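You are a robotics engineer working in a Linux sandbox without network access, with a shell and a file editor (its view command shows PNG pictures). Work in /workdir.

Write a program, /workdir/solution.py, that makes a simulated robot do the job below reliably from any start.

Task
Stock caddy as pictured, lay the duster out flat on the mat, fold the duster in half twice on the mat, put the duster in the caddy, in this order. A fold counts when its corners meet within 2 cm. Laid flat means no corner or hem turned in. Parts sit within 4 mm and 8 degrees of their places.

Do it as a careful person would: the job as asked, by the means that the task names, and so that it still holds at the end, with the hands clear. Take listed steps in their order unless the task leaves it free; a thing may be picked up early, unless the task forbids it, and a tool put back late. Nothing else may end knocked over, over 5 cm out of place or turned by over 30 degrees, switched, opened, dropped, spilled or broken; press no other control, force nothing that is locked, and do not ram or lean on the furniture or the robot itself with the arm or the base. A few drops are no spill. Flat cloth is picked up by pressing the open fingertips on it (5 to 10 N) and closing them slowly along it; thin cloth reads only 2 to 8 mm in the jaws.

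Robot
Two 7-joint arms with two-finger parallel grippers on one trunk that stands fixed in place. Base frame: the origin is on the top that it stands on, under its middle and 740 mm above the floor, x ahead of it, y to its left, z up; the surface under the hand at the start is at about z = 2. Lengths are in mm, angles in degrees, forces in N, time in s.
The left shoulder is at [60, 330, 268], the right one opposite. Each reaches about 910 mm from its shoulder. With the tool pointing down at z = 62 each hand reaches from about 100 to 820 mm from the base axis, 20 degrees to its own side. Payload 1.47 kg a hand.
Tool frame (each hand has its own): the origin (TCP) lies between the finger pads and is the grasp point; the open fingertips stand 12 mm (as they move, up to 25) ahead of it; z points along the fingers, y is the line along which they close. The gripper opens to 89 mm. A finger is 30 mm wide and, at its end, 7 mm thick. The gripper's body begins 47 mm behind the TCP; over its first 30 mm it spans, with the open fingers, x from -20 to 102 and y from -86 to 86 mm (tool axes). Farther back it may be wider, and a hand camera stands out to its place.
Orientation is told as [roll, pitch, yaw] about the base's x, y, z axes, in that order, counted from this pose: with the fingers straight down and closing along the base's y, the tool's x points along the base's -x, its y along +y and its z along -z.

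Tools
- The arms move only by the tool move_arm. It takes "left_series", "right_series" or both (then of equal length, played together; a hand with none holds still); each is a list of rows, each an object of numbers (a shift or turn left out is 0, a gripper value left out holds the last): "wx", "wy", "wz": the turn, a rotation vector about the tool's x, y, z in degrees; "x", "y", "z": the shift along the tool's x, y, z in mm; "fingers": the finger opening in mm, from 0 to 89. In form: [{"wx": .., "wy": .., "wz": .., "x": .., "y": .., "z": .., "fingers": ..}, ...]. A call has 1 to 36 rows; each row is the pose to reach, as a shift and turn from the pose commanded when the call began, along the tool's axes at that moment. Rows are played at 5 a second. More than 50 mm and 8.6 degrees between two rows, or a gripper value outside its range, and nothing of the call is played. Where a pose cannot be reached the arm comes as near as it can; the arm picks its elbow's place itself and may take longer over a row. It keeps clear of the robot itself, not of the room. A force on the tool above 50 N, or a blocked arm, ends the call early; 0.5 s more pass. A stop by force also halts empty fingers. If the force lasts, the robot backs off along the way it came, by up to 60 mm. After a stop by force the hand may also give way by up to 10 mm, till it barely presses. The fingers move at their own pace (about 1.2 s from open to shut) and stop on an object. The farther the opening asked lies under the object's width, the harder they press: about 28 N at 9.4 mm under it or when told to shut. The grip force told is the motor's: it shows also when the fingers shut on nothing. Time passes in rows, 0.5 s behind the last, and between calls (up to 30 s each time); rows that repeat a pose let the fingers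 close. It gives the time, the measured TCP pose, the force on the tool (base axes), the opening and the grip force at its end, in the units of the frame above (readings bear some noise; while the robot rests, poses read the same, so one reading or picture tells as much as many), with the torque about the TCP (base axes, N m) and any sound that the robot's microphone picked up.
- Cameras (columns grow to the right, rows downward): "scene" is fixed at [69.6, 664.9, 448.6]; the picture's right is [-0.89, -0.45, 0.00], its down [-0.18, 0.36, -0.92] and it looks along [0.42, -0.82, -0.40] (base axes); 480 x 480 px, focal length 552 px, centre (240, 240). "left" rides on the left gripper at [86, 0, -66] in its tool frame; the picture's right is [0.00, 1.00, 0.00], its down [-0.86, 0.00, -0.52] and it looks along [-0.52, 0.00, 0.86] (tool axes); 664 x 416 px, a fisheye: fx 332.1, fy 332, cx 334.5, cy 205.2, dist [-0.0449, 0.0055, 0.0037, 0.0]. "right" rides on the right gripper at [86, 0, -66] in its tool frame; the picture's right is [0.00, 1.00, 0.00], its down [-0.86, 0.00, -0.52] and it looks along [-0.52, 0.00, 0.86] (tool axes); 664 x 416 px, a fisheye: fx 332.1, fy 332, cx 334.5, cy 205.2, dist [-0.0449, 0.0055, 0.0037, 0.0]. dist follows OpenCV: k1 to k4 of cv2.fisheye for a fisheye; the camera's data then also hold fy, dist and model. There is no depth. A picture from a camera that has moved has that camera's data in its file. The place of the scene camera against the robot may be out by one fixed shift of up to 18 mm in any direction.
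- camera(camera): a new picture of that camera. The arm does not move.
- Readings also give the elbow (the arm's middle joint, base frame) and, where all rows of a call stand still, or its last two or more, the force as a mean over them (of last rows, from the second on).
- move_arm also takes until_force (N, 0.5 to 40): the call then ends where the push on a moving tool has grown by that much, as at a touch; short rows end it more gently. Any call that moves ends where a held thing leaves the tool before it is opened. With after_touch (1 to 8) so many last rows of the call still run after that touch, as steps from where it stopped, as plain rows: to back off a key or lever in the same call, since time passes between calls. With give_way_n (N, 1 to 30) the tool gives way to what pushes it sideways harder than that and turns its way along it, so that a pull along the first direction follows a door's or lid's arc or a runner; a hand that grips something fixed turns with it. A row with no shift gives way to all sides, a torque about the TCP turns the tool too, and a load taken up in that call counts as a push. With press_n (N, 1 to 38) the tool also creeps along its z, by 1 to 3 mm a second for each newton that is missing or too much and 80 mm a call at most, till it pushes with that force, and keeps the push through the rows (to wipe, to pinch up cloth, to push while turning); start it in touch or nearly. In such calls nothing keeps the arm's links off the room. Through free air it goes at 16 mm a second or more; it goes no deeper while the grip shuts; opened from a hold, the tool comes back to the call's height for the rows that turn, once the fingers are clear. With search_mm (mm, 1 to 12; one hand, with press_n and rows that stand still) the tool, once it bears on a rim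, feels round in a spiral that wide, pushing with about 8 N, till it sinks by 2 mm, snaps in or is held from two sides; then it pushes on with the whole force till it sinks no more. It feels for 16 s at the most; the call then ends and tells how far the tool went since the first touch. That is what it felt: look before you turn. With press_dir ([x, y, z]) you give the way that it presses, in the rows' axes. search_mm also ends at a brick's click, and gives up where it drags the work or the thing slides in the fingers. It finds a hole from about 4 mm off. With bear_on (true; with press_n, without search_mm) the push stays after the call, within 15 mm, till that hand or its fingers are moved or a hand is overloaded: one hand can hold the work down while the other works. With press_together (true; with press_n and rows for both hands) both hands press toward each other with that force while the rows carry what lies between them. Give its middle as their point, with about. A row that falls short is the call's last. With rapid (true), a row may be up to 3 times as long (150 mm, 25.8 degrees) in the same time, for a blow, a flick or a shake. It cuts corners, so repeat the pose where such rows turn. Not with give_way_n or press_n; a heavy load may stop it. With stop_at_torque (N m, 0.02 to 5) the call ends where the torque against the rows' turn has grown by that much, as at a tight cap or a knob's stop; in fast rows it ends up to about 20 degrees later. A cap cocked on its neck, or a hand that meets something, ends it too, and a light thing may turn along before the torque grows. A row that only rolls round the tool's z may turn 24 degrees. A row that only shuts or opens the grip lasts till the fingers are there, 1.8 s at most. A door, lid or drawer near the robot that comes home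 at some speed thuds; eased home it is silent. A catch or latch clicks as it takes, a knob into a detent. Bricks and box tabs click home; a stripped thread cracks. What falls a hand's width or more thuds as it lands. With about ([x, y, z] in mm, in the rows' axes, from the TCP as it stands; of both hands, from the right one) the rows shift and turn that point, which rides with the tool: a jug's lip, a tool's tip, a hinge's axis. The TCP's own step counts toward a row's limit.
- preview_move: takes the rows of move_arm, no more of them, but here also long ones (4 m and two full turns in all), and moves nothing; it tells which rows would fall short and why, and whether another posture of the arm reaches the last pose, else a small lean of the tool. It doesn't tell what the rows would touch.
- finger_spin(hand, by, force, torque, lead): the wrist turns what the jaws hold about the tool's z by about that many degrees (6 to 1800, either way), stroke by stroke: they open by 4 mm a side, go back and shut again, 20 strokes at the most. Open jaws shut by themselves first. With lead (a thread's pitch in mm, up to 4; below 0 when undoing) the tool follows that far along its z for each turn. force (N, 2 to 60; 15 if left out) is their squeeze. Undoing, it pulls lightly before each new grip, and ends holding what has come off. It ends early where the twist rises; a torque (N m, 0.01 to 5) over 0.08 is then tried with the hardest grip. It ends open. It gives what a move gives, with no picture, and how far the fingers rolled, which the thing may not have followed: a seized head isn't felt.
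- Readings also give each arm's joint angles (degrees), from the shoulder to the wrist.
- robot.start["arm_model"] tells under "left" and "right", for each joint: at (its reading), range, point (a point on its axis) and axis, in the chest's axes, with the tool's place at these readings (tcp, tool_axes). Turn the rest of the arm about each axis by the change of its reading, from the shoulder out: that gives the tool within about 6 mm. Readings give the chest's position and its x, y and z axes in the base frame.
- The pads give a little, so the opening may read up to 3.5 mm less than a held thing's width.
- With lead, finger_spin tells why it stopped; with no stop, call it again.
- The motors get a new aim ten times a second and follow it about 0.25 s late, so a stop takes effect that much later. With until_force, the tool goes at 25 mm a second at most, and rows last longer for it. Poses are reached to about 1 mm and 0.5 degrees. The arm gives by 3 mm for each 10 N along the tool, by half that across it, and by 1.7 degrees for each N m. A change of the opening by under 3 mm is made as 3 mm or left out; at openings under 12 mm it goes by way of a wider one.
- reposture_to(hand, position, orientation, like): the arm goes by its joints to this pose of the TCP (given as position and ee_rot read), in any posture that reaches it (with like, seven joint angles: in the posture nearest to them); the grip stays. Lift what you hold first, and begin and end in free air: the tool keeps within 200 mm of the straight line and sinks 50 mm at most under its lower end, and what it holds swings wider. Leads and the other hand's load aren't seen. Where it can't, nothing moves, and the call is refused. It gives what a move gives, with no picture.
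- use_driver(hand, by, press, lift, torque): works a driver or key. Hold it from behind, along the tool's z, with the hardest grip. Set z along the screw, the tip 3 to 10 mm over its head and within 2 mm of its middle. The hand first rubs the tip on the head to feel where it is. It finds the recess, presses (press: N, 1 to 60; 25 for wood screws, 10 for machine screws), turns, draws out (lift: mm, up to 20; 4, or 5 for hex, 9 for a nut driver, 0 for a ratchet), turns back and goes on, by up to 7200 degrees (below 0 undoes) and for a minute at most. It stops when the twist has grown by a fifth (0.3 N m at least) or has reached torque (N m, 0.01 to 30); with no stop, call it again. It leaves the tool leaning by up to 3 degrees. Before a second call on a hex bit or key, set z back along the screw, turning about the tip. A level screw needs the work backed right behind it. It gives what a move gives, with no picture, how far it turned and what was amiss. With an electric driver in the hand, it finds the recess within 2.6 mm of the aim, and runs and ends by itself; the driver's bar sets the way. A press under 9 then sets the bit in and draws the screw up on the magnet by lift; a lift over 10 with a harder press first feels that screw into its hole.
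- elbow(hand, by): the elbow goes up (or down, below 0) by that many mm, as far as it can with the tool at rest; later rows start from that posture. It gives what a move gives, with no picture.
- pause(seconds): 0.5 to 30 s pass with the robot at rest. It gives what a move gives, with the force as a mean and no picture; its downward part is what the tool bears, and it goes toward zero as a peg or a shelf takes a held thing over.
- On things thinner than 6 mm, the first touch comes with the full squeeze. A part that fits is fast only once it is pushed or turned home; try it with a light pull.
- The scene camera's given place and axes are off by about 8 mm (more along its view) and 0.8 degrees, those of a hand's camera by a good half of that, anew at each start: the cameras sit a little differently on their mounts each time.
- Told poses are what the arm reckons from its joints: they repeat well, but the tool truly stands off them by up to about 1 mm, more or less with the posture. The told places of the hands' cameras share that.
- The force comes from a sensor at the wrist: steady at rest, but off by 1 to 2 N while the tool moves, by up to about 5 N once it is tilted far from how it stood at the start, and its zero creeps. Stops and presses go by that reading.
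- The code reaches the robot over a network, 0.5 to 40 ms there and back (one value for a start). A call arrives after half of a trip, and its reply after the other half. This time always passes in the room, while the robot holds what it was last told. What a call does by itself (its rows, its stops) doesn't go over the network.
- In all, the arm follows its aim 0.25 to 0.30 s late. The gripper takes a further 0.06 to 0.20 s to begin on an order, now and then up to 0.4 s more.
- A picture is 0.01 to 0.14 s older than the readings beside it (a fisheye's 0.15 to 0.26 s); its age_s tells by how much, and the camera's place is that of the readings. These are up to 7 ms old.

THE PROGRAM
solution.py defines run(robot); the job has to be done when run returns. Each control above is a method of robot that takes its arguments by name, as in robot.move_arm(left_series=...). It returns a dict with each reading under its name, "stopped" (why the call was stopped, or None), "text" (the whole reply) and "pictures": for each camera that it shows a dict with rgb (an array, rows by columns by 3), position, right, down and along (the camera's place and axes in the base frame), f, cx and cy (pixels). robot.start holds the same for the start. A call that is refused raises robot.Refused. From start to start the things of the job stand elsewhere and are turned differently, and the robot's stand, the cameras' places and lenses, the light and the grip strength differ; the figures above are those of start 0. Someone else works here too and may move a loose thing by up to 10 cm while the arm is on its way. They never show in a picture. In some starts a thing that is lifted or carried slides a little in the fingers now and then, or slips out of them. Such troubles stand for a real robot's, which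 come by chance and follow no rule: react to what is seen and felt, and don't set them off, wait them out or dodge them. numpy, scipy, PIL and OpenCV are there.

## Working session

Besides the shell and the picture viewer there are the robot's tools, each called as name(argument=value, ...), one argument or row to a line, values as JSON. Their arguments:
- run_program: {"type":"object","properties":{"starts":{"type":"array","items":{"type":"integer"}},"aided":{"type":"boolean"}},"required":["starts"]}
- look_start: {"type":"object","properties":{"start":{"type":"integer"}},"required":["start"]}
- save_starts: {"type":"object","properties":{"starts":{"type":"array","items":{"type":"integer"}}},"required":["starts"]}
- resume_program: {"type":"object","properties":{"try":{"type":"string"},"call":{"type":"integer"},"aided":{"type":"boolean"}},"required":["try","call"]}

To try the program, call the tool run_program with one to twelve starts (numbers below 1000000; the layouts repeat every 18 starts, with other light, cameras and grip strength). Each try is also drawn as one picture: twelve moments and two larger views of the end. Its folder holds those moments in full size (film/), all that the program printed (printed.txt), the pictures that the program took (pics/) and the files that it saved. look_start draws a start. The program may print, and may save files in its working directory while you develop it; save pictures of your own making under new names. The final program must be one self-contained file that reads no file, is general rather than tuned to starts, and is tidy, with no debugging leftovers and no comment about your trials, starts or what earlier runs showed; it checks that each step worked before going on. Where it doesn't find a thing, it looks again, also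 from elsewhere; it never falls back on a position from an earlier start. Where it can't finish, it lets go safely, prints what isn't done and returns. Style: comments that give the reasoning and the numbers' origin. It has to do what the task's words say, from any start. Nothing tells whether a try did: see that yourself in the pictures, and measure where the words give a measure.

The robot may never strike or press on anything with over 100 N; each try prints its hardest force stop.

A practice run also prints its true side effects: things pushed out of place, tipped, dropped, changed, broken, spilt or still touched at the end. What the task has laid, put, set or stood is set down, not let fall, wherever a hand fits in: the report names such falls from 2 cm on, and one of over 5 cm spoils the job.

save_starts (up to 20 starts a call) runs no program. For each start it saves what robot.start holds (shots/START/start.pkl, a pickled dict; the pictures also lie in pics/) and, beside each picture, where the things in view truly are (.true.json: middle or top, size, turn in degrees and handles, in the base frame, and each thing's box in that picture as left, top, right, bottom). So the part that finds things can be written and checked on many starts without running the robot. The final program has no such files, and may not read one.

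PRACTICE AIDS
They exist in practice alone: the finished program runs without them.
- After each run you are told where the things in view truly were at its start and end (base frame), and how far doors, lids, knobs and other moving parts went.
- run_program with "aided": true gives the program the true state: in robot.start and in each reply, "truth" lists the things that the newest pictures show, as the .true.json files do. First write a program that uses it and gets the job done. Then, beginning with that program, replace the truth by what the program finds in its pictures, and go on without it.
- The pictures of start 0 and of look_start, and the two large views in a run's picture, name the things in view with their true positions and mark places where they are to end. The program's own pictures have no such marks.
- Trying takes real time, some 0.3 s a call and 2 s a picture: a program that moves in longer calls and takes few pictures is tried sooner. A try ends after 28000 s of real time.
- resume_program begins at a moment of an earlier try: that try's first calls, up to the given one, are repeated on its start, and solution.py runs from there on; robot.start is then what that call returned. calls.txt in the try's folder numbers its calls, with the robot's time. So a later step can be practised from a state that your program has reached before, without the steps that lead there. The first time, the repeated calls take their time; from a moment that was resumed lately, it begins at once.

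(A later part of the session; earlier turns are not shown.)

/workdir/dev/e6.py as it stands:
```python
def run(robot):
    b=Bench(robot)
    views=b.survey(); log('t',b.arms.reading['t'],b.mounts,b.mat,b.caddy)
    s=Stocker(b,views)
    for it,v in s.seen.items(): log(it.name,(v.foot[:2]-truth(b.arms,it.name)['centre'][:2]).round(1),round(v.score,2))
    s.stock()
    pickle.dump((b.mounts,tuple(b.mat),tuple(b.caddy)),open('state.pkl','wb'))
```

```bash
cd /workdir/dev; ls -la; wc -l p*.py dbg.py e6.py; cat mk.sh; cat p0_head.py p1_motion.py
```

```text
total 268
drwxr-xr-x 2 agent agent  4096 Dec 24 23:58 .
drwxr-xr-x 9 agent agent  4096 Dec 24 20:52 ..
-rw-r--r-- 1 agent agent  3543 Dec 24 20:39 base0.py
-rw-r--r-- 1 agent agent   980 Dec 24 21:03 c1.py
-rw-r--r-- 1 agent agent  1040 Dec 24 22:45 c10.py
-rw-r--r-- 1 agent agent   774 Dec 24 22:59 c11.py
-rw-r--r-- 1 agent agent  1120 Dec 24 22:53 c12.py
-rw-r--r-- 1 agent agent   912 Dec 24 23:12 c13.py
-rw-r--r-- 1 agent agent   369 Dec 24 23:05 c14.py
-rw-r--r-- 1 agent agent   923 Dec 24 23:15 c15.py
-rw-r--r-- 1 agent agent   544 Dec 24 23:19 c16.py
-rw-r--r-- 1 agent agent   780 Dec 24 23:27 c17.py
-rw-r--r-- 1 agent agent  1058 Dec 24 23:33 c18.py
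-rw-r--r-- 1 agent agent  1247 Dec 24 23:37 c19.py
-rw-r--r-- 1 agent agent  2216 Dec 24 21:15 c2.py
-rw-r--r-- 1 agent agent   757 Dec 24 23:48 c20.py
-rw-r--r-- 1 agent agent  1136 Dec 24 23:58 c21.py
-rw-r--r-- 1 agent agent  1843 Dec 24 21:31 c3.py
-rw-r--r-- 1 agent agent  1624 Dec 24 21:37 c4.py
-rw-r--r-- 1 agent agent   461 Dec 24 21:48 c5.py
-rw-r--r-- 1 agent agent   782 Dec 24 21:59 c6.py
-rw-r--r-- 1 agent agent   474 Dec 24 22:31 c7.py
-rw-r--r-- 1 agent agent  1596 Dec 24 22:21 c8.py
-rw-r--r-- 1 agent agent   628 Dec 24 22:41 c9.py
-rw-r--r-- 1 agent agent  5837 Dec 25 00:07 dbg.py
-rw-r--r-- 1 agent agent   993 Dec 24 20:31 e1.py
-rw-r--r-- 1 agent agent   719 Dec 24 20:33 e2.py
-rw-r--r-- 1 agent agent   673 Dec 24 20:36 e3.py
-rw-r--r-- 1 agent agent   402 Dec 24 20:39 e4.py
-rw-r--r-- 1 agent agent  1234 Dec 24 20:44 e5.py
-rw-r--r-- 1 agent agent   345 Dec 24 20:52 e6.py
-rw-r--r-- 1 agent agent   892 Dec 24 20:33 geo.py
-rw-r--r-- 1 agent agent  1115 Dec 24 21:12 lib.py
-rwxr-xr-x 1 agent agent   181 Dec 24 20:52 mk.sh
-rw-r--r-- 1 agent agent   721 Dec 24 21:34 mont.py
-rw-r--r-- 1 agent agent  1586 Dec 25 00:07 p0_head.py
-rw-r--r-- 1 agent agent 11911 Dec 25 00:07 p1_motion.py
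-rw-r--r-- 1 agent agent  7719 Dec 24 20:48 p2_view.py
-rw-r--r-- 1 agent agent  7523 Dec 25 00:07 p3_fix.py
-rw-r--r-- 1 agent agent  8220 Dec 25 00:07 p4_items.py
-rw-r--r-- 1 agent agent  6961 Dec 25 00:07 p5_bench.py
-rw-r--r-- 1 agent agent 16247 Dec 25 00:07 p6_stock.py
-rw-r--r-- 1 agent agent  4929 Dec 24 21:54 p7_sheet.py
-rw-r--r-- 1 agent agent  9335 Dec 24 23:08 p8_lay.py
-rwxr-xr-x 1 agent agent   255 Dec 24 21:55 rep.sh
-rw-r--r-- 1 agent agent  1379 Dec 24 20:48 t1.py
-rw-r--r-- 1 agent agent  1200 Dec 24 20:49 t2.py
-rw-r--r-- 1 agent agent   817 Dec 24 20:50 t3.py
-rw-r--r-- 1 agent agent   962 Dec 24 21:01 t4.py
-rw-r--r-- 1 agent agent   911 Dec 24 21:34 t5.py
-rw-r--r-- 1 agent agent   537 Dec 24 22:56 t6.py
-rw-r--r-- 1 agent agent  1004 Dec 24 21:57 t7.py
-rw-r--r-- 1 agent agent   461 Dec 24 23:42 zoom.py
   63 p0_head.py
  237 p1_motion.py
  159 p2_view.py
  147 p3_fix.py
  147 p4_items.py
  127 p5_bench.py
  314 p6_stock.py
   92 p7_sheet.py
  180 p8_lay.py
   98 dbg.py
    7 e6.py
 1571 total
#!/bin/sh
# development build: all parts, the logging helpers and a driver
cd /workdir; cat dev/p[0-9]_*.py dev/dbg.py "$@" > solution.py; python3 -m py_compile solution.py && date
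"""Stock the cleaning caddy, lay the duster flat, fold it twice and put it in the caddy.

Lengths are in mm, angles in degrees, forces in N, all in the base frame.
"""
from collections import namedtuple
from itertools import permutations, product

import cv2
import numpy as np
from scipy import ndimage
from scipy.optimize import least_squares, minimize
from scipy.spatial.transform import Rotation

HANDS = ("left", "right")
UP = np.array([0.0, 0.0, 1.0])


class Trouble(Exception):
    """A step that did not work out."""


def other(hand):
    return "left" if hand == "right" else "right"


def unit(v):
    v = np.asarray(v, float)
    return v / (np.linalg.norm(v, axis=-1, keepdims=True) + 1e-12)


def dist(a, b):
    return float(np.linalg.norm(np.subtract(a, b)))


def heading(v):
    return float(np.degrees(np.arctan2(v[1], v[0])))


def bearing(angle):
    """The level unit vector with that heading."""
    return np.array([np.cos(np.radians(angle)), np.sin(np.radians(angle))])


def leftward(v):
    """A level vector turned by a quarter turn to the left."""
    v = np.asarray(v, float)
    return np.stack([-v[..., 1], v[..., 0]], -1)


def wrap(angle, about=0.0, period=360.0):
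    return about + (angle - about + period / 2) % period - period / 2


def at_height(xy, z):
    xy = np.asarray(xy, float)[..., :2]
    return np.concatenate([xy, np.broadcast_to(z, xy.shape[:-1])[..., None]], -1)


def turn(vector):
    """The rotation matrix of a rotation vector in degrees."""
    return Rotation.from_rotvec(np.asarray(vector, float), degrees=True).as_matrix()


# ---------------------------------------------------------------------------------------------
# Poses and motion
# ---------------------------------------------------------------------------------------------

TOOL_DOWN = np.diag([-1.0, 1.0, -1.0])    # the tool's axes at roll = pitch = yaw = 0
CAMERA_AT = np.array([86.0, 0.0, -66.0])  # a hand camera in its tool frame
CAMERA_TILT = 31.0                        # it looks this far across the tool's z
ROW_TURN = 8.0                            # a row may turn 8.6 degrees
WRIST_RANGE = 165.0                       # the last joint ends at 175 degrees
OPEN = 89.0
# From the arm model: the sixth joint lies 247 mm behind the TCP and 76 mm aside, toward the base,
# and the elbow's range lets it be 139 to 648 mm from the shoulder.
WRIST_BEHIND, WRIST_OFFSET, STRETCH = 247.0, 76.0, (135.0, 640.0)
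SHOULDER_Z, UPPER_ARM, FOREARM = 268.0, 298.0, 351.0


class Pose(namedtuple("Pose", "position yaw lean")):
    """A tool pose: fingers down, turned by yaw, then leant by a level rotation vector."""

    def __new__(cls, position, yaw, lean=(0.0, 0.0)):
        return super().__new__(cls, np.array(position, float), float(yaw), np.array(lean, float))

    @property
    def axes(self):
        return turn([*self.lean, 0.0]) @ turn([0.0, 0.0, self.yaw]) @ TOOL_DOWN

    @classmethod
    def from_axes(cls, position, axes):
        pivot = np.cross(-UP, axes[:, 2])
        angle = np.degrees(np.arctan2(np.linalg.norm(pivot), -axes[2, 2]))
        lean = angle * unit(pivot)
        return cls(position, heading(-(turn(-lean) @ axes)[:, 0]), lean[:2])

    def moved(self, shift):
        return Pose(self.position + shift, self.yaw, self.lean)

    def at(self, position):
        return Pose(position, self.yaw, self.lean)

    def at_z(self, z):
        return self.at(at_height(self.position, z))

    def toward(self, other, share):
        return Pose(*(a + share * (b - a) for a, b in zip(self, other)))


def lean_toward(direction, angle):
    """The lean that makes the fingers point that far toward a level direction."""
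    return -angle * leftward(unit(np.asarray(direction)[:2]))


def camera_pose(camera, yaw, tilt=CAMERA_TILT):
    """The tool pose that puts its camera at a point; with the full tilt it looks straight down."""
    pose = Pose(camera, yaw, lean_toward(bearing(yaw), -tilt))
    return pose.moved(-pose.axes @ CAMERA_AT)


def tip_reach(opening):
    """How far the fingertips stand ahead of the TCP: 12 when open, 25 when shut, along an arc."""
    return float(np.interp(opening, [0, 20, 40, 60, 75, 89], [25.0, 24.5, 23.0, 20.0, 16.5, 12.0]))


class Arms:
    """Both arms, driven by absolute poses; keeps the newest readings."""

    def __init__(self, robot):
        self.robot = robot
        self.reading = dict(robot.start)
        self.stopped = None
        self.base = {h: np.array(robot.start["arm_model"][h]["point"][0][:2]) for h in HANDS}
        self.aim = {h: self.pose(h) for h in HANDS}  # the pose last commanded, which rows count from

    def call(self, control, **arguments):
        try:
            reply = getattr(self.robot, control)(**arguments)
        except self.robot.Refused as why:
            raise Trouble(f"{control} was refused: {why}") from None
        self.reading.update(reply)
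        self.stopped = reply["stopped"]
        return reply

    def opening(self, hand):
        return self.reading[hand + "_opening"]

    def squeeze(self, hand):
        return self.reading[hand + "_finger_force"]

    def force(self, hand):
        return np.array(self.reading[hand + "_force"])

    def torque(self, hand):
        return np.array(self.reading[hand + "_ft_torque"])

    def radius(self, hand, point):
        return dist(point[:2], self.base[hand])

    def mid_yaw(self, hand, point):
        """The yaw that has the last joint in mid-range: the camera faces away from the arm's base."""
        return heading(point[:2] - self.base[hand]) + (180.0 if hand == "left" else -180.0)

    def wrist(self, hand, point, yaw):
        """About how far from its middle the last joint stands at such a pose."""
        return abs(wrap(yaw - self.mid_yaw(hand, np.asarray(point))))

    def ease(self, hand, pose):
        """How far a pose is from the limits of the upright arm, in mm or degrees; below 0 it is beyond one."""
        wrist = pose.position - WRIST_BEHIND * pose.axes[:, 2]
        radius = self.radius(hand, wrist)
        stretch = np.hypot(radius - WRIST_OFFSET, wrist[2] - SHOULDER_Z)
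        return min(radius - 160, stretch - STRETCH[0], STRETCH[1] - stretch,
                   WRIST_RANGE - self.wrist(hand, wrist, pose.yaw))

    def spheres(self, hand, pose):
        """Middles and radii of spheres round the upright arm; the joints' housings stand out sideways."""
        shoulder = at_height(self.base[hand], SHOULDER_Z)
        flange = pose.position - WRIST_BEHIND * pose.axes[:, 2]
        outward = at_height(unit((flange - shoulder)[:2]), 0.0)
        wrist = flange - WRIST_OFFSET * unit(outward - pose.axes[:, 2] * (outward @ pose.axes[:, 2]))
        stretch, line = dist(wrist, shoulder), unit(wrist - shoulder)
        along = np.clip((stretch ** 2 + UPPER_ARM ** 2 - FOREARM ** 2) / (2 * stretch), -UPPER_ARM, UPPER_ARM)
        elbow = shoulder + along * line + np.sqrt(UPPER_ARM ** 2 - along ** 2) * np.cross(line, np.cross(UP, outward))
        middles = [*np.linspace(shoulder, shoulder - UP * 200, 3), *np.linspace(shoulder, elbow, 4)[1:],
                   *np.linspace(elbow, wrist, 5)[1:], *np.linspace(flange, pose.position, 4),
                   *(pose.position + pose.axes @ part for part in (CAMERA_AT, (0, 45, -50), (0, -45, -50)))]
        return np.array(middles), np.array([140, 65, 65, 100, 100, 110, 70, 70, 70, 90, 55, 55, 55, 30, 35, 40, 40])

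    def gap(self, **poses):
        """The room between the arms, with the hands at these poses or else where they are."""
        (a, ra), (b, rb) = (self.spheres(h, poses.get(h, self.aim[h])) for h in HANDS)
        return float((np.linalg.norm(a[:, None] - b, axis=2) - ra[:, None] - rb).min())

    def pose(self, hand):
        """The measured pose. Its yaw counts whole turns, so that no move winds past the wrist's stop."""
        axes = Rotation.from_euler("xyz", self.reading[hand + "_ee_rot"], degrees=True).as_matrix()
        pose = Pose.from_axes(self.reading[hand + "_position"], axes @ TOOL_DOWN)
        joint = self.reading[hand + "_joint angles"][6] * (1 if hand == "left" else -1)
        return Pose(pose.position, wrap(pose.yaw, self.mid_yaw(hand, pose.position) + joint), pose.lean)

    def unwound(self, hand, pose):
        return Pose(pose.position, wrap(pose.yaw, self.mid_yaw(hand, pose.position)), pose.lean)

    def rows(self, hand, poses, fingers=None):
        now = self.aim[hand]
        back = now.axes.T
        rows = []
        for pose in poses:
            shift = back @ (pose.position - now.position)
            twist = Rotation.from_matrix(back @ pose.axes).as_rotvec(degrees=True)
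            row = dict(zip(("x", "y", "z", "wx", "wy", "wz"), map(float, (*shift, *twist))))
            rows.append(row if fingers is None else dict(row, fingers=float(fingers)))
        return rows

    def follow(self, paths, step=45.0, fingers=None, **options):
        """Move through way poses, {hand: [pose, ...]}, `step` mm a row; two hands keep in step."""
        tracks = {h: [self.aim[h]] for h in paths}
        for goals in zip(*paths.values()):
            legs = {h: (tracks[h][-1], self.unwound(h, goal)) for h, goal in zip(paths, goals)}
            count = int(np.ceil(max(max(
                dist(a.position, b.position) / step,
                np.hypot(b.yaw - a.yaw, dist(a.lean, b.lean) * 1.1) / ROW_TURN, 0.01)
                for a, b in legs.values())))
            for h, (a, b) in legs.items():
                tracks[h] += [a.toward(b, k / count) for k in range(1, count + 1)]
        tracks = {h: track[1:] for h, track in tracks.items()}
        while True:
            # A call has 36 rows at most, and its turn must stay under half a revolution.
            count = min(36, *(len(track) for track in tracks.values()))
            while any(abs(track[count - 1].yaw - track[0].yaw) > 150 for track in tracks.values()):
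                count -= 1
            series = {h + "_series": self.rows(h, track[:count], fingers) for h, track in tracks.items()}
            self.call("move_arm", **series, **options)
            ends = {h: track[count - 1] for h, track in tracks.items()}
            tracks = {h: track[count:] for h, track in tracks.items()}
            self.track_aims(ends)
            if self.stopped or any(self.missed(h, end) for h, end in ends.items()):
                return False
            if not any(tracks.values()):
                return True

    def track_aims(self, goals):
        """The arm ends up to 1 mm beside its aim, at random; so trust the goal, unless it gave up on it."""
        for hand, goal in goals.items():
            now = self.pose(hand)
            goal = Pose(goal.position, wrap(goal.yaw, now.yaw), goal.lean)
            off = self.stopped or dist(now.position, goal.position) > 4 or self.missed(hand, goal)
            self.aim[hand] = goal.toward(now, 1.0 if off else 0.2)

    def missed(self, hand, goal):
        now = self.pose(hand)
        twist = np.degrees(Rotation.from_matrix(now.axes.T @ goal.axes).magnitude())
        return dist(now.position, goal.position) > 8 or twist > 4

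    def go(self, hand, *poses, **options):
        self.go_both({hand: poses}, **options)

    def go_both(self, paths, **options):
        if not self.follow(paths, **options):
            raise Trouble(f"{' and '.join(paths)} hand did not arrive: {self.stopped or 'out of reach'}")

    def can_reach(self, hand, *poses):
        """Ask the robot whether the way through these poses is open to the arm."""
        track = [self.aim[hand]]
        for pose in poses:
            a, b = track[-1], self.unwound(hand, pose)
            count = int(abs(b.yaw - a.yaw) // 60) + 1
            track += [a.toward(b, k / count) for k in range(1, count + 1)]
        reply = self.robot.preview_move(**{hand + "_series": self.rows(hand, track[1:])})
        return "fall short" not in reply["text"]

    def square_up(self, hand):
        """Undo the elbow's drift, which brings joints to their stops and swings the wrist toward the other arm."""
        joints, pose = self.reading[hand + "_joint angles"], self.aim[hand]
        if abs(joints[2]) > 35 or abs(joints[4]) > 25:
            side = 1 if hand == "left" else -1
            upright = [-side * heading(pose.position[:2] - self.base[hand]), 0.0, 0.0, joints[3], 0.0, joints[5],
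                       side * (pose.yaw - self.mid_yaw(hand, pose.position))]
            angles = Rotation.from_matrix(pose.axes @ TOOL_DOWN).as_euler("xyz", degrees=True)
            t=self.reading['t']  #DBG
            try:
                self.call("reposture_to", hand=hand, position=pose.position.tolist(), orientation=angles.tolist(),
                          like=[float(angle) for angle in upright])
            except Trouble as why:
                log(why)  #DBG
                return
            show(self,hand,'squared from %s in %.1f'%(np.round(joints),self.reading['t']-t))  #DBG
            self.track_aims({hand: pose})

    def set_fingers(self, hands, opening, **options):
        self.call("move_arm", **{h + "_series": [{"fingers": float(opening)}] for h in hands}, **options)

    def press(self, rows, force, **options):
        """Play rows, {hand: [row, ...]}, while the tools press along their z; they end where that took them."""
        reply = self.call("move_arm", **{h + "_series": rows[h] for h in rows}, press_n=force, **options)
        self.aim.update({h: self.pose(h) for h in rows})
        return reply
```

```bash
cd /workdir/dev; cat p2_view.py p3_fix.py
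```

```text
# ---------------------------------------------------------------------------------------------
# Pictures
# ---------------------------------------------------------------------------------------------

class View:
    """A picture from a hand's fisheye camera.

    `mount` is how that camera sits off its told place: a shift and a turn in its own axes.
    The array is shared by all views of the hand, so a calibration corrects earlier views too.
    """

    def __init__(self, picture, mount, opening=OPEN):
        self.data = picture
        self.mount = mount
        self.told_axes = Rotation.from_matrix(
            np.column_stack([picture[k] for k in ("right", "down", "along")])).as_matrix()
        self.rgb = self.balanced(picture["rgb"])
        self.hue, self.sat, self.val = cv2.split(
            cv2.cvtColor(cv2.GaussianBlur(self.rgb, (0, 0), 0.8), cv2.COLOR_RGB2HSV))
        self.usable = self.usable_pixels(opening)

    @staticmethod
    def balanced(rgb):
        """Take out cast and exposure: the table, the largest pale area, becomes a grey of 0.7."""
        rgb = rgb.astype(np.float32)
        sample = cv2.blur(rgb, (5, 5))[::4, ::4].reshape(-1, 3)
        sample = sample[sample.max(1) > 0.55 * np.percentile(sample.max(1), 95)]
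        spread = np.ptp(sample, axis=1) / sample.max(1)
        pale = sample[spread <= max(0.22, np.percentile(spread, 5))]
        spread = np.ptp(pale, axis=1) / pale.max(1)
        return rgb * (0.7 / np.median(pale[spread <= np.percentile(spread, 60)], axis=0)).astype(np.float32)

    def usable_pixels(self, opening):
        """All but the dark rim of the lens and the hand's own fingers."""
        rows, columns = self.val.shape
        v, u = np.mgrid[:rows, :columns]
        usable = (np.hypot(u - self.data["cx"], v - self.data["cy"]) < 1.02 * self.data["f"]).astype(np.uint8)
        to_camera = turn([0.0, CAMERA_TILT, 0.0]).T @ turn([0.0, 0.0, 90.0])
        for side in (-1, 1):
            # The finger, and behind it its linkage, as boxes 3 mm larger than life.
            tip = tip_reach(opening)
            for out, front, back in ((13, tip + 3, tip - 45), (45, tip - 32, -60)):
                box = np.array([[x, side * (opening / 2 + y), z] for x in (-18, 0, 18)
                                for y in (-4, out) for z in (front, back)])
                outline = self.pixels((box - CAMERA_AT) @ to_camera - self.mount[:3])
                cv2.fillConvexPoly(usable, cv2.convexHull(outline.astype(np.int32)), 0)
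        usable[-12:] = 0
        return usable > 0

    @property
    def axes(self):
        return self.told_axes @ turn(self.mount[3:])

    @property
    def position(self):
        return self.data["position"] + self.told_axes @ self.mount[:3]

    def bend(self, angle):
        """OpenCV's fisheye model: the picture's radius, in focal lengths, for a ray's angle."""
        return angle * np.polyval([*self.data["dist"][::-1], 1.0], angle ** 2)

    def pixels(self, local):
        side = np.hypot(local[..., 0], local[..., 1]) + 1e-9
        scale = self.bend(np.minimum(np.arctan2(side, local[..., 2]), 1.5)) / side
        return (local[..., :2] * scale[..., None] * [self.data["f"], self.data["fy"]]
                + [self.data["cx"], self.data["cy"]])

    def project(self, points):
        return self.pixels((np.asarray(points, float) - self.position) @ self.axes)

    def rays(self, pixels):
        flat = (np.asarray(pixels, float) - [self.data["cx"], self.data["cy"]]) / [self.data["f"], self.data["fy"]]
        angles = np.linspace(0, 1.5, 600)
        angle = np.interp(np.linalg.norm(flat, axis=-1), self.bend(angles), angles)[..., None]
        return np.concatenate([unit(flat) * np.sin(angle), np.cos(angle)], -1) @ self.axes.T

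    def on_level(self, pixels, z):
        """Where the pixels' rays meet the level plane at height z."""
        rays, eye = self.rays(pixels), self.position
        return eye[:2] + rays[..., :2] * ((eye[2] - z) / np.maximum(-rays[..., 2], 1e-3))[..., None]

    def sample(self, image, points):
        """The image's values at points in space; 0 outside it."""
        pixels = self.project(points).astype(np.float32)
        grid = pixels.reshape(-1, pixels.shape[-2], 2)
        values = cv2.remap(np.asarray(image, np.float32), grid, None, cv2.INTER_LINEAR)
        return values.reshape(pixels.shape[:-1] + np.shape(image)[2:])

    def sees(self, points):
        return self.sample(self.usable, points) > 0.99

    def colour(self, hue, sat=(0.0, 1.0), val=(0.0, 9.0)):
        """The mask of the pixels within these ranges; a range of hues may run past 360."""
        return (((self.hue - hue[0]) % 360 <= hue[1] - hue[0]) & (self.sat >= sat[0]) & (self.sat <= sat[1])
                & (self.val >= val[0]) & (self.val <= val[1]) & self.usable)

    def edges(self, image, points, outward, reach):
        """Where `image` rises most steeply within `reach` of each point, going outward.

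        Gives those places, and the rise over two pixels there (0 where it can't be seen).
        """
        pixel = dist(self.position, points.mean(0)) / self.data["f"]
        steps = np.arange(-reach - 2 * pixel, reach + 2.1 * pixel, pixel / 2)
        lines = points[:, None] + steps[:, None] * outward[:, None]
        slope = 4 * ndimage.gaussian_filter1d(self.sample(image, lines), 2.0, axis=1, order=1, mode="nearest")
        best = 3 + slope[:, 3:-3].argmax(1)
        before, peak, after = (slope[np.arange(len(best)), best + k] for k in (-1, 0, 1))
        fine = np.clip(0.5 * (before - after) / np.minimum(before - 2 * peak + after, -1e-9), -1, 1)
        found = points + (steps[best] + fine * pixel / 2)[:, None] * outward
        return found, np.where(self.sees(lines).all(1) & (peak >= before) & (peak >= after), peak, 0.0)


class Grid:
    """A map of a level rectangle: rows run along x, columns along y."""

    def __init__(self, low, high, cell):
        self.low, self.cell = np.array(low, float), cell
        self.points = np.stack(np.meshgrid(*(np.arange(a, b, cell) for a, b in zip(low, high)), indexing="ij"), -1)

    def draw(self, view, image, z):
        return view.sample(image, at_height(self.points, z))

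    def place(self, cells):
        return self.low + self.cell * np.asarray(cells, float)

    def cells(self, points):
        return (np.asarray(points, float)[..., :2] - self.low) / self.cell

    def read(self, image, points):
        cells = np.moveaxis(self.cells(points), -1, 0)
        return ndimage.map_coordinates(np.asarray(image, np.float32), cells, order=1)

    def outline(self, mask):
        """The outline of the mask's largest patch, as points."""
        contours = cv2.findContours(mask.astype(np.uint8), cv2.RETR_EXTERNAL, cv2.CHAIN_APPROX_NONE)[0]
        return self.place(max(contours, key=cv2.contourArea)[:, 0, ::-1])


def patches(mask, least):
    """The mask's connected patches of at least so many cells, largest first."""
    labels, count = ndimage.label(mask)
    sizes = np.bincount(labels.ravel(), minlength=count + 1)[1:]
    return [labels == k + 1 for k in np.argsort(-sizes) if sizes[k] >= least]


class Frame(namedtuple("Frame", "x y angle")):
    """Where a thing lies on the table: its own x points away from the robot, its y to the left."""

    def world(self, local):
        local = np.asarray(local, float)
        along = bearing(self.angle)
        return np.array([self.x, self.y]) + local[..., :1] * along + local[..., 1:2] * leftward(along)

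    def local(self, points):
        offset = np.asarray(points, float)[..., :2] - [self.x, self.y]
        along = bearing(self.angle)
        return np.stack([offset @ along, offset @ leftward(along)], -1)


# ---------------------------------------------------------------------------------------------
# The mat, the caddy and the cameras' mounts
# ---------------------------------------------------------------------------------------------

TABLE = Grid((-100, -900), (900, 700), 3.0)
MAT_SIZE = np.array([346.0, 356.0])
MAT_Z = 2.0
# The caddy, about the middle of its row of holes. Its dimensions were measured in pictures.
CADDY_TOP = 30.0
CADDY_FLOOR = 4.0
HOLE_Y = np.array([90.0, 46.0, -3.0, -50.5, -91.0])
HOLE_RADIUS = np.array([16.75, 12.75, 21.75, 11.75, 14.75])
CADDY_SIZE, CADDY_MIDDLE = np.array([256.0, 226.0]), np.array([-97.0, 0.0])
TRAY_SIZE, TRAY_MIDDLE = np.array([188.0, 216.0]), np.array([-126.0, 0.0])


def mat_mask(view):
    return view.colour((190, 230), sat=(0.22, 0.75), val=(0.2, 1.1))


def caddy_mask(view):
    return view.colour((150, 195), sat=(0.18, 1.0), val=(0.03, 0.7))


def find_mat(view):
    """The mat as the large blue patch of the right size, or None."""
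    for patch in patches(TABLE.draw(view, mat_mask(view), MAT_Z) > 0.5, 0.6 * MAT_SIZE.prod() / TABLE.cell ** 2):
        patch = ndimage.binary_opening(patch, iterations=4)
        centre, size, angle = cv2.minAreaRect(TABLE.outline(patch).astype(np.float32))
        if np.abs(np.array(size) - MAT_SIZE.mean()).max() < 30:
            return Frame(*centre, wrap(angle, period=90))
    return None


def mat_rim(view, mat, reach):
    """Pixels on the mat's rim."""
    spread = np.linspace(-0.45, 0.45, 30)[:, None]
    sides = [np.array(s, float) for s in ((1, 0), (0, 1), (-1, 0), (0, -1))]
    local = np.vstack([(side / 2 + spread * leftward(side)) * MAT_SIZE for side in sides])
    outward = at_height(Frame(0, 0, mat.angle).world(np.repeat(sides, len(spread), 0)), 0.0)
    found, rise = view.edges(view.rgb[..., 0], at_height(mat.world(local), MAT_Z), outward, reach)
    blue = mat_mask(view)
    clean = (view.sample(blue, found - 6 * outward) > 0.9) & (view.sample(view.sat, found + 6 * outward) < 0.2)
    return view.project(found[(rise > 0.04) & clean])


def off_mat_rim(view, pixels, mat):
    """How far outside the mat the pixels' rays pass; a side that faces the camera ends at its foot."""
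    return np.min([(np.abs(mat.local(view.on_level(pixels, z))) - MAT_SIZE / 2).max(1) for z in (0, MAT_Z)], axis=0)


def hole_places(caddy):
    return caddy.world(np.column_stack([np.zeros(5), HOLE_Y]))


def find_caddy(view, filled=()):
    """The caddy by its pattern of dark holes in a green top, or None. Filled holes are left out."""
    green = ndimage.binary_closing(TABLE.draw(view, caddy_mask(view), CADDY_TOP) > 0.5, iterations=2)
    bright = np.log(np.maximum(view.rgb[..., 1], 0.02))
    ring = np.array([bearing(a) for a in range(0, 360, 30)])
    best_score, best = 0.0, None
    for patch in patches(green, 15000 / TABLE.cell ** 2)[:3]:
        outline = TABLE.outline(patch)
        grid = Grid(outline.min(0) - 20, outline.max(0) + 20, 2.0)
        if max(grid.points.shape) > 300:
            continue
        level = grid.draw(view, bright, CADDY_TOP)
        known = grid.draw(view, caddy_mask(view) | (view.usable & (view.val < 0.15)), CADDY_TOP) > 0.5
        darker = []  # per hole: how much darker it is just inside such a rim than just outside
        for radius in HOLE_RADIUS:
            inner, outer = (grid.points + ring[:, None, None] * (radius + k) for k in (-3, 3))
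            step = np.clip(grid.read(level, outer) - grid.read(level, inner), -0.5, 0.5)
            darker.append((step * grid.read(known, outer) * grid.read(known, inner)).mean(0))
        side = cv2.minAreaRect(outline.astype(np.float32))[2]
        for angle in (side + quarter + fine for quarter in range(0, 360, 90) for fine in range(-6, 7, 2)):
            score = np.mean([grid.read(darker[k], grid.points + HOLE_Y[k] * leftward(bearing(angle)))
                             for k in range(5) if k not in filled], axis=0)
            cell = np.unravel_index(score.argmax(), score.shape)
            if score[cell] > best_score:
                best_score, best = score[cell], Frame(*grid.place(cell), wrap(angle))
    return best if best_score > 0.25 else None


def caddy_by_outline(view, before):
    """The caddy as the green rectangle of its size, or None; items and fingers may hide parts of it."""
    green = TABLE.draw(view, caddy_mask(view), CADDY_TOP) > 0.5
    for patch in patches(ndimage.binary_closing(green, iterations=2), 6000 / TABLE.cell ** 2)[:3]:
        grid = Grid(TABLE.points[patch].min(0) - 20, TABLE.points[patch].max(0) + 20, 1.0)
        fine = ndimage.binary_opening(grid.draw(view, caddy_mask(view), CADDY_TOP) > 0.5)
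        points = grid.points[fine & (TABLE.read(ndimage.binary_dilation(patch), grid.points) > 0.5)]
        centre, _, angle = cv2.minAreaRect(points.astype(np.float32))
        box = Frame(*centre, wrap(angle, before.angle, 90))
        if np.abs(np.ptp(box.local(points), axis=0) - CADDY_SIZE).max() < 12:
            return Frame(*box.world(-CADDY_MIDDLE), box.angle)
    return None


def hole_rims(view, caddy, reach, filled=()):
    """Pixels on the rims of the empty holes, and the hole that each belongs to."""
    ring = np.array([[*bearing(a), 0.0] for a in range(0, 360, 10)])
    pixels, holes = [], []
    for k, middle in enumerate(at_height(hole_places(caddy), CADDY_TOP)):
        if k not in filled:
            found, rise = view.edges(view.rgb[..., 1], middle + HOLE_RADIUS[k] * ring, ring, reach)
            clean = (rise > 0.02) & (view.sample(caddy_mask(view), found + 2.5 * ring) > 0.9)
            pixels.append(view.project(found)[clean])
            holes += [k] * clean.sum()
    return np.vstack(pixels), np.array(holes, int)


def off_hole_rims(view, rims, caddy):
    pixels, holes = rims
    return np.linalg.norm(view.on_level(pixels, CADDY_TOP) - hole_places(caddy)[holes], axis=1) - HOLE_RADIUS[holes]


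def softened(errors, scale):
    """Errors for a least squares fit in which those beyond `scale` count only linearly."""
    return errors * np.sqrt(2 / (1 + np.sqrt(1 + (errors / scale) ** 2)))


def calibrate(mount, mat, mat_views, caddy, caddy_views=()):
    """Fit a camera's mount, with the mat and the caddy, to views from different yaws and tilts.

    A shift of the camera turns with the hand while the things stay, which tells the two apart.
    The last parameter is how far blur and shade move the mat's rim outward.
    """
    spread = np.array([4.0, 4.0, 4.0, 0.45, 0.45, 0.45])  # the mount's stated uncertainty
    for reach in (14.0, 5.0, 2.5):
        rims = [mat_rim(view, mat, reach + 2) for view in mat_views]
        holes = [hole_rims(view, caddy, reach) for view in caddy_views]

        def errors(p):
            mount[:] = p[:6]
            # The mat is seen from farther off than the holes, so its points weigh less.
            seen = [0.5 * (off_mat_rim(v, r, Frame(*p[6:9])) - p[12]) for v, r in zip(mat_views, rims)]
            seen += [off_hole_rims(v, r, Frame(*p[9:12])) for v, r in zip(caddy_views, holes)]
            return np.concatenate([p[:6] / spread, [p[12] / 0.3], softened(np.concatenate(seen), 0.3)])

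        fit = least_squares(errors, [*mount, *mat, *caddy, 0.0])
        mount[:] = fit.x[:6]
        mat, caddy = Frame(*fit.x[6:9]), Frame(*fit.x[9:12])
    log('calib',fit.x,len(fit.fun),np.median(np.abs(fit.fun)))  #DBG
    if len(fit.fun) < 60 or np.median(np.abs(fit.fun)) > 0.6:
        raise Trouble("a camera's views don't agree")
    return mat, caddy
```

```bash
cd /workdir/dev; cat p4_items.py p5_bench.py
```

```text
# ---------------------------------------------------------------------------------------------
# Finding the five items
# ---------------------------------------------------------------------------------------------

# Ranges of hue, saturation and value after white balance. The lower bounds of saturation lie
# about halfway between a colour and what it is seen against, so that patches keep their size.
COLOURS = {
    "blue": ((198, 226), (0.46, 1.0), (0.2, 9.0)),
    "green": ((85, 150), (0.2, 1.0), (0.15, 9.0)),
    "red": ((345, 375), (0.42, 1.0), (0.15, 9.0)),
    "tan": ((27, 47), (0.24, 0.52), (0.35, 9.0)),
    "purple": ((242, 295), (0.22, 1.0), (0.15, 9.0)),
    "black": ((0, 360), (0.0, 0.3), (0.0, 0.33)),
}

# Each item is a solid of revolution: its parts from the foot up as (colour, outline), an outline
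# being (height, radius) pairs measured in side views. The first coloured part is looked for first.
# The fingertips go down to `grip`: above the caddy's top when the item is home, and under 70 mm
# below the item's top, where the gripper's body begins.
Item = namedtuple("Item", "name hole width height grip parts")
ITEMS = (  # in the leaflet's order; being tallest first, none stands in the way of the gripper's body
    Item("screen spray", 0, 32.0, 116.0, 52.0, (
        (None, ((0, 16), (27, 16))), ("blue", ((27, 16), (74, 16))),
        (None, ((74, 16), (79, 16), (90, 9))), ("blue", ((90, 10), (116, 10))))),
    Item("swab tube", 1, 25.0, 90.0, 48.0, (
        ("green", ((0, 12), (76, 12))), (None, ((76, 12.5), (90, 12.5))))),
    Item("air blower", 2, 42.0, 108.0, 40.5, (
        ("red", ((0, 15), (5, 19), (13, 21), (38, 21), (52, 17), (65, 8))),
        ("black", ((65, 6.5), (73, 6.5))), ("black", ((73, 3.6), (108, 2))))),
    Item("keyboard brush", 3, 22.0, 96.0, 33.0, (
        ("black", ((0, 11), (56, 11))), (None, ((56, 10.5), (68, 9.5))),
        ("tan", ((68, 9), (86, 12), (96, 8))))),
    Item("putty pot", 4, 28.0, 60.0, 32.0, (
        ("purple", ((0, 14), (47, 14))), ("black", ((47, 14.5), (60, 14.5))))),
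)

Sighting = namedtuple("Sighting", "foot axis score")


class ItemFit:
    """Compares an item's model, drawn as a view would show it, with the view's colours."""

    ZOOM = 3  # the model is drawn finer than the picture, to be placed within a pixel

    def __init__(self, view, item):
        self.view, self.item = view, item
        self.colours = sorted({colour for colour, _ in item.parts if colour})
        self.masks = [cv2.GaussianBlur(view.colour(*COLOURS[c]).astype(np.float32), (0, 0), 0.7)
                      for c in self.colours]

    def outlines(self, foot, axis):
        """The parts' colours and outlines in the picture, the farthest part first."""
        across = unit(np.cross(axis, UP if abs(axis[2]) < 0.7 else [1.0, 0.0, 0.0]))
        ring = np.array([bearing(a) for a in range(0, 360, 15)]) @ [across, np.cross(axis, across)]
        eye = (self.view.position - foot) @ axis
        parts = sorted(self.item.parts, key=lambda part: -abs(np.mean(part[1], 0)[0] - eye))
        return [(colour, self.view.project(np.vstack([foot + z * axis + r * ring for z, r in outline])))
                for colour, outline in parts]

    def window(self, foot, axis, margin):
        """Cut out the picture round a pose of the model; false if little of it is in view."""
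        pixels = np.vstack([outline for _, outline in self.outlines(foot, axis)])
        margin = margin * self.view.data["f"] / dist(self.view.position, foot)
        self.low = np.maximum(pixels.min(0) - margin, 0).astype(int)
        high = np.minimum(pixels.max(0) + margin, self.view.val.shape[::-1]).astype(int)
        if (high - self.low).min() < 4:
            return False
        cut = np.s_[self.low[1]:high[1], self.low[0]:high[0]]
        self.known, *self.seen = (cv2.resize(image[cut].astype(np.float32), None, fx=self.ZOOM, fy=self.ZOOM)
                                  for image in (self.view.usable, *self.masks))
        return self.view.sees(foot + np.linspace(0, self.item.height, 8)[:, None] * axis).mean() > 0.6

    def score(self, foot, axis):
        """The overlap of model and picture, as intersection over union, averaged over the colours."""
        drawn = np.zeros(self.known.shape, np.uint8)
        for colour, outline in self.outlines(foot, axis):
            corners = cv2.convexHull((((outline - self.low + 0.5) * self.ZOOM - 0.5) * 16).astype(np.int32))
            cv2.fillConvexPoly(drawn, corners, self.colours.index(colour) + 1 if colour else 0, shift=4)
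        overlaps = []
        for k, seen in enumerate(self.seen):
            model = drawn == k + 1
            both = seen[model].sum()
            overlaps.append(both / (self.known[model].sum() + seen.sum() - both + 1.0))
        return float(np.mean(overlaps))

    def refine(self, pose_of, start, steps):
        """The best pose near `start`; pose_of turns the parameters into foot and axis."""
        best, steps = np.array(start, float), np.array(steps, float)
        for margin, scale in ((14.0, 1.0), (5.0, 0.25)):
            if not self.window(*pose_of(best), margin):
                return Sighting(*pose_of(best), 0.0)
            simplex = best + np.vstack([np.zeros(len(best)), np.diag(steps * scale)])
            fit = minimize(lambda p: -self.score(*pose_of(p)), best, method="Nelder-Mead",
                           options={"initial_simplex": simplex, "xatol": 0.4 * scale, "fatol": 1.0, "maxfev": 70})
            best = fit.x
        return Sighting(*pose_of(best), -fit.fun)

    def key_patches(self):
        """The patches of the item's telling colour: their pixels, and the height of such a part."""
        colour = next(colour for colour, _ in self.item.parts if colour not in (None, "black"))
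        heights = [z for c, outline in self.item.parts if c == colour for z, _ in outline]
        mask = cv2.dilate((self.masks[self.colours.index(colour)] > 0.5).astype(np.uint8), np.ones((3, 3)))
        for patch in patches(mask, 40)[:8]:
            yield np.argwhere(patch)[:, ::-1], np.mean(heights)

    def standing(self, allowed, floor):
        """The best upright pose, among the places that `allowed` accepts."""
        guesses = []
        for pixels, height in self.key_patches():
            for z in (height - 25, height, height + 25):
                foot = at_height(self.view.on_level(pixels.mean(0), z), 0.0)
                if allowed(foot) and self.window(foot, UP, 14.0):
                    guesses.append((self.score(foot, UP), foot))
        guesses.sort(key=lambda guess: -guess[0])
        return best_of(self.refine(lambda p, z=floor(foot): (at_height(p, z), UP), foot[:2], (6, 6))
                       for score, foot in guesses[:3] if score > 0.1)

    def lying(self, allowed, floor):
        """The best pose on its side, as after a fall."""
        guesses = []
        for pixels, height in self.key_patches():
            middle = self.view.on_level(pixels.mean(0), self.item.width / 2)

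            def pose_of(p, height=height, z=floor(middle) + self.item.width / 2):
                axis = at_height(bearing(p[2]), 0.0)
                return at_height(p, z) - height * axis, axis

            for start in ([*middle, angle] for angle in range(0, 360, 30)):
                if allowed(middle) and self.window(*pose_of(start), 14.0):
                    guesses.append((self.score(*pose_of(start)), pose_of, start))
        guesses.sort(key=lambda guess: -guess[0])
        return best_of(self.refine(pose_of, start, (6, 6, 15)) for score, pose_of, start in guesses[:3] if score > 0.15)


def best_of(sightings):
    return max(sightings, key=lambda sighting: sighting.score, default=Sighting(None, None, 0.0))


def find_item(views, item, allowed, floor):
    """The best sighting in these views. From one side a standing item can pass for a lying one
    farther off, so lying has to fit clearly better."""
    fits = [ItemFit(view, item) for view in views]
    upright = best_of(fit.standing(allowed, floor) for fit in fits)
    fallen = best_of(fit.lying(allowed, floor) for fit in fits if upright.score < 0.7)
    return fallen if fallen.score > upright.score + 0.12 else upright


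# ---------------------------------------------------------------------------------------------
# The workbench: looking round, and keeping clear of what stands there
# ---------------------------------------------------------------------------------------------

# The leaflet stands behind the mat and the wall behind that; figures in the mat's frame, measured
# in pictures. The leaflet's width allows for its standing 60 mm to either side.
LEAFLET_FOOT, LEAFLET_LEAN, LEAFLET_TOP = 192.0, 0.5, 270.0
LEAFLET_SIDES = (-275.0, 220.0)
WALL = 390.0
MAST_RADIUS, ARM_RADIUS = 85.0, 100.0  # with the distance that the robot keeps from itself
NEAREST, FARTHEST = 185.0, 700.0       # the reach from an arm's base with the fingers down
TRAVEL_Z = 300.0                       # a TCP this high has the whole hand above the leaflet


def hand_points(pose, opening):
    """Points on the outside of a hand: fingers, linkage, body, camera and wrist."""
    tip, half = tip_reach(opening), opening / 2
    slabs = [((-15, 0, 15), half, tip), ((-15, 0, 15), half + 8, tip), ((-15, 0, 15), half + 14, tip - 18),
             ((-18, 0, 18), half + 28, tip - 38), ((-20, 20), half + 42, -47), ((-42, 42), 55, -77),
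             ((70, 102), 25, -47), ((115,), 25, -90), ((-45, 45), 35, -200)]
    local = np.array([[x, side * y, z] for xs, y, z in slabs for x in xs for side in (-1, 1)])
    return pose.position + local @ pose.axes.T


def room_from(points, item, foot, axis):
    """How far points are from an item, taken as a cylinder."""
    along = (points - foot) @ axis
    aside = np.linalg.norm(points - foot - along[:, None] * axis, axis=1) - item.width / 2
    return float(np.max([aside, along - item.height, -along], axis=0).min())


class Bench:
    """What the robot knows of its workbench, and its means of looking at it."""

    def __init__(self, robot):
        self.arms = Arms(robot)
        self.mounts = {h: np.zeros(6) for h in HANDS}
        self.mat = self.caddy = None

    def look(self, *hands):
        """New views. A picture is up to 0.26 s older than its pose, so the arms come to rest first."""
        self.arms.call("pause", seconds=0.5)
        views = [View(self.arms.robot.camera(camera=h)["pictures"][h], self.mounts[h], self.arms.opening(h))
                 for h in hands]
        return views[0] if len(views) == 1 else views

    def room(self, points):
        """How far points are from the wall, the leaflet, the mast and the arms' columns."""
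        x, y = self.mat.local(points).T
        z = points[:, 2]
        leaflet = np.max([0.9 * (LEAFLET_FOOT + LEAFLET_LEAN * z - x), z - LEAFLET_TOP,
                          LEAFLET_SIDES[0] - y, y - LEAFLET_SIDES[1]], axis=0)
        columns = [np.linalg.norm(points[:, :2] - base, axis=1) - ARM_RADIUS for base in self.arms.base.values()]
        return float(np.min([WALL - x, leaflet, np.linalg.norm(points[:, :2], axis=1) - MAST_RADIUS, *columns]))

    def transit_height(self, hand, goal, least=160.0):
        """The lowest height from which the hand's way to a goal passes the leaflet."""
        now, goal = self.arms.aim[hand], self.arms.unwound(hand, goal)
        for height in np.arange(least, TRAVEL_Z + 30, 20.0):
            way = [now.toward(goal, share).at_z(height) for share in np.linspace(0, 1, 15)]
            room = [self.room(hand_points(pose, OPEN)) for pose in way]
            if min(room) >= min(20.0, room[0], room[-1]):
                return height
        return TRAVEL_Z + 30

    def travel(self, hand, goal, height, **options):
        """Up to a height, across, and down to the goal."""
        now = self.arms.aim[hand]
        way = [now.at_z(max(height, now.position[2])), goal.at_z(max(height, goal.position[2])), goal]
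        self.arms.go(hand, *way, **options)

    def move(self, hand, goal, least=160.0, **options):
        self.travel(hand, goal, self.transit_height(hand, goal, least), **options)

    def parking(self, hand):
        """A pose out of the other hand's way."""
        side = 1 if hand == "left" else -1
        return Pose([360.0, 480.0 * side, TRAVEL_Z + 30], 150.0 * side)

    def park(self, hand):
        goal = self.parking(hand)
        if dist(self.arms.aim[hand].position, goal.position) > 10:
            self.travel(hand, goal._replace(yaw=self.arms.aim[hand].yaw) if self.arms.wrist(
                hand, goal.position, self.arms.aim[hand].yaw) < 140 else goal, 200.0)

    def relocate_caddy(self):
        """Find the caddy again by its outline, from above; it may have been moved, but hardly turned round."""
        for yaw, aside in ((-270, (0, 0)), (-180, (40, 100)), (-90, (40, -100))):
            eye = at_height(self.caddy.world(np.add(CADDY_MIDDLE, aside)), 400.0)
            goal = camera_pose(eye, yaw, 15.0)
            outward = unit(goal.position[:2] - self.arms.base["right"])
            goal = goal.moved(at_height(outward * max(260 - self.arms.radius("right", goal.position), 0), 0.0))
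            self.move("right", goal, TRAVEL_Z)
            view = self.look("right")
            caddy = caddy_by_outline(view, self.caddy)
            log('relocate',caddy and np.array(caddy)-self.caddy)  #DBG
            if caddy:
                self.caddy = caddy
                return view
        raise Trouble("the caddy was not found again")

    def survey(self):
        """Find the mat and the caddy and calibrate both cameras; gives the left camera's views."""
        arms = self.arms
        arms.go_both({h: [arms.aim[h].at_z(max(arms.aim[h].position[2], TRAVEL_Z + 30))] for h in HANDS}, fingers=OPEN)
        mat = caddy = None
        for place, yaw in (((380, -310, 520), -90), ((380, -400, 500), -100), ((420, -220, 520), -120)):
            arms.go_both({"left": [camera_pose((400, 150, 480), 90)], "right": [camera_pose(place, yaw)]})
            left, right = ([view] for view in self.look(*HANDS))
            mat, caddy = mat or find_mat(right[0]), caddy or find_caddy(right[0])
            if mat and caddy:
                break
        else:
            raise Trouble("the mat and the caddy were not found")
        # Different yaws, heights and tilts separate the mount's six figures from one another.
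        for yaw, tilt, height, aside in ((180, 20, 300, (60, 230)), (270, 8, 360, (20, 330)), (270, 25, 250, (0, 200))):
            holes = at_height(caddy.world((0, 0)), height - 30)
            over_holes = camera_pose(holes + at_height(bearing(-yaw) * (tilt - CAMERA_TILT) * 3, 0.0), -yaw, tilt)
            arms.go_both({"left": [camera_pose(at_height(mat.world(aside), height + 50), yaw, tilt)],
                          "right": [over_holes]})
            for views, view in zip((left, right), self.look(*HANDS)):
                views.append(view)
        self.mat, self.caddy = calibrate(self.mounts["right"], mat, right, caddy, right[1:])
        calibrate(self.mounts["left"], self.mat, left, self.caddy)  # by the mat alone
        return left
```

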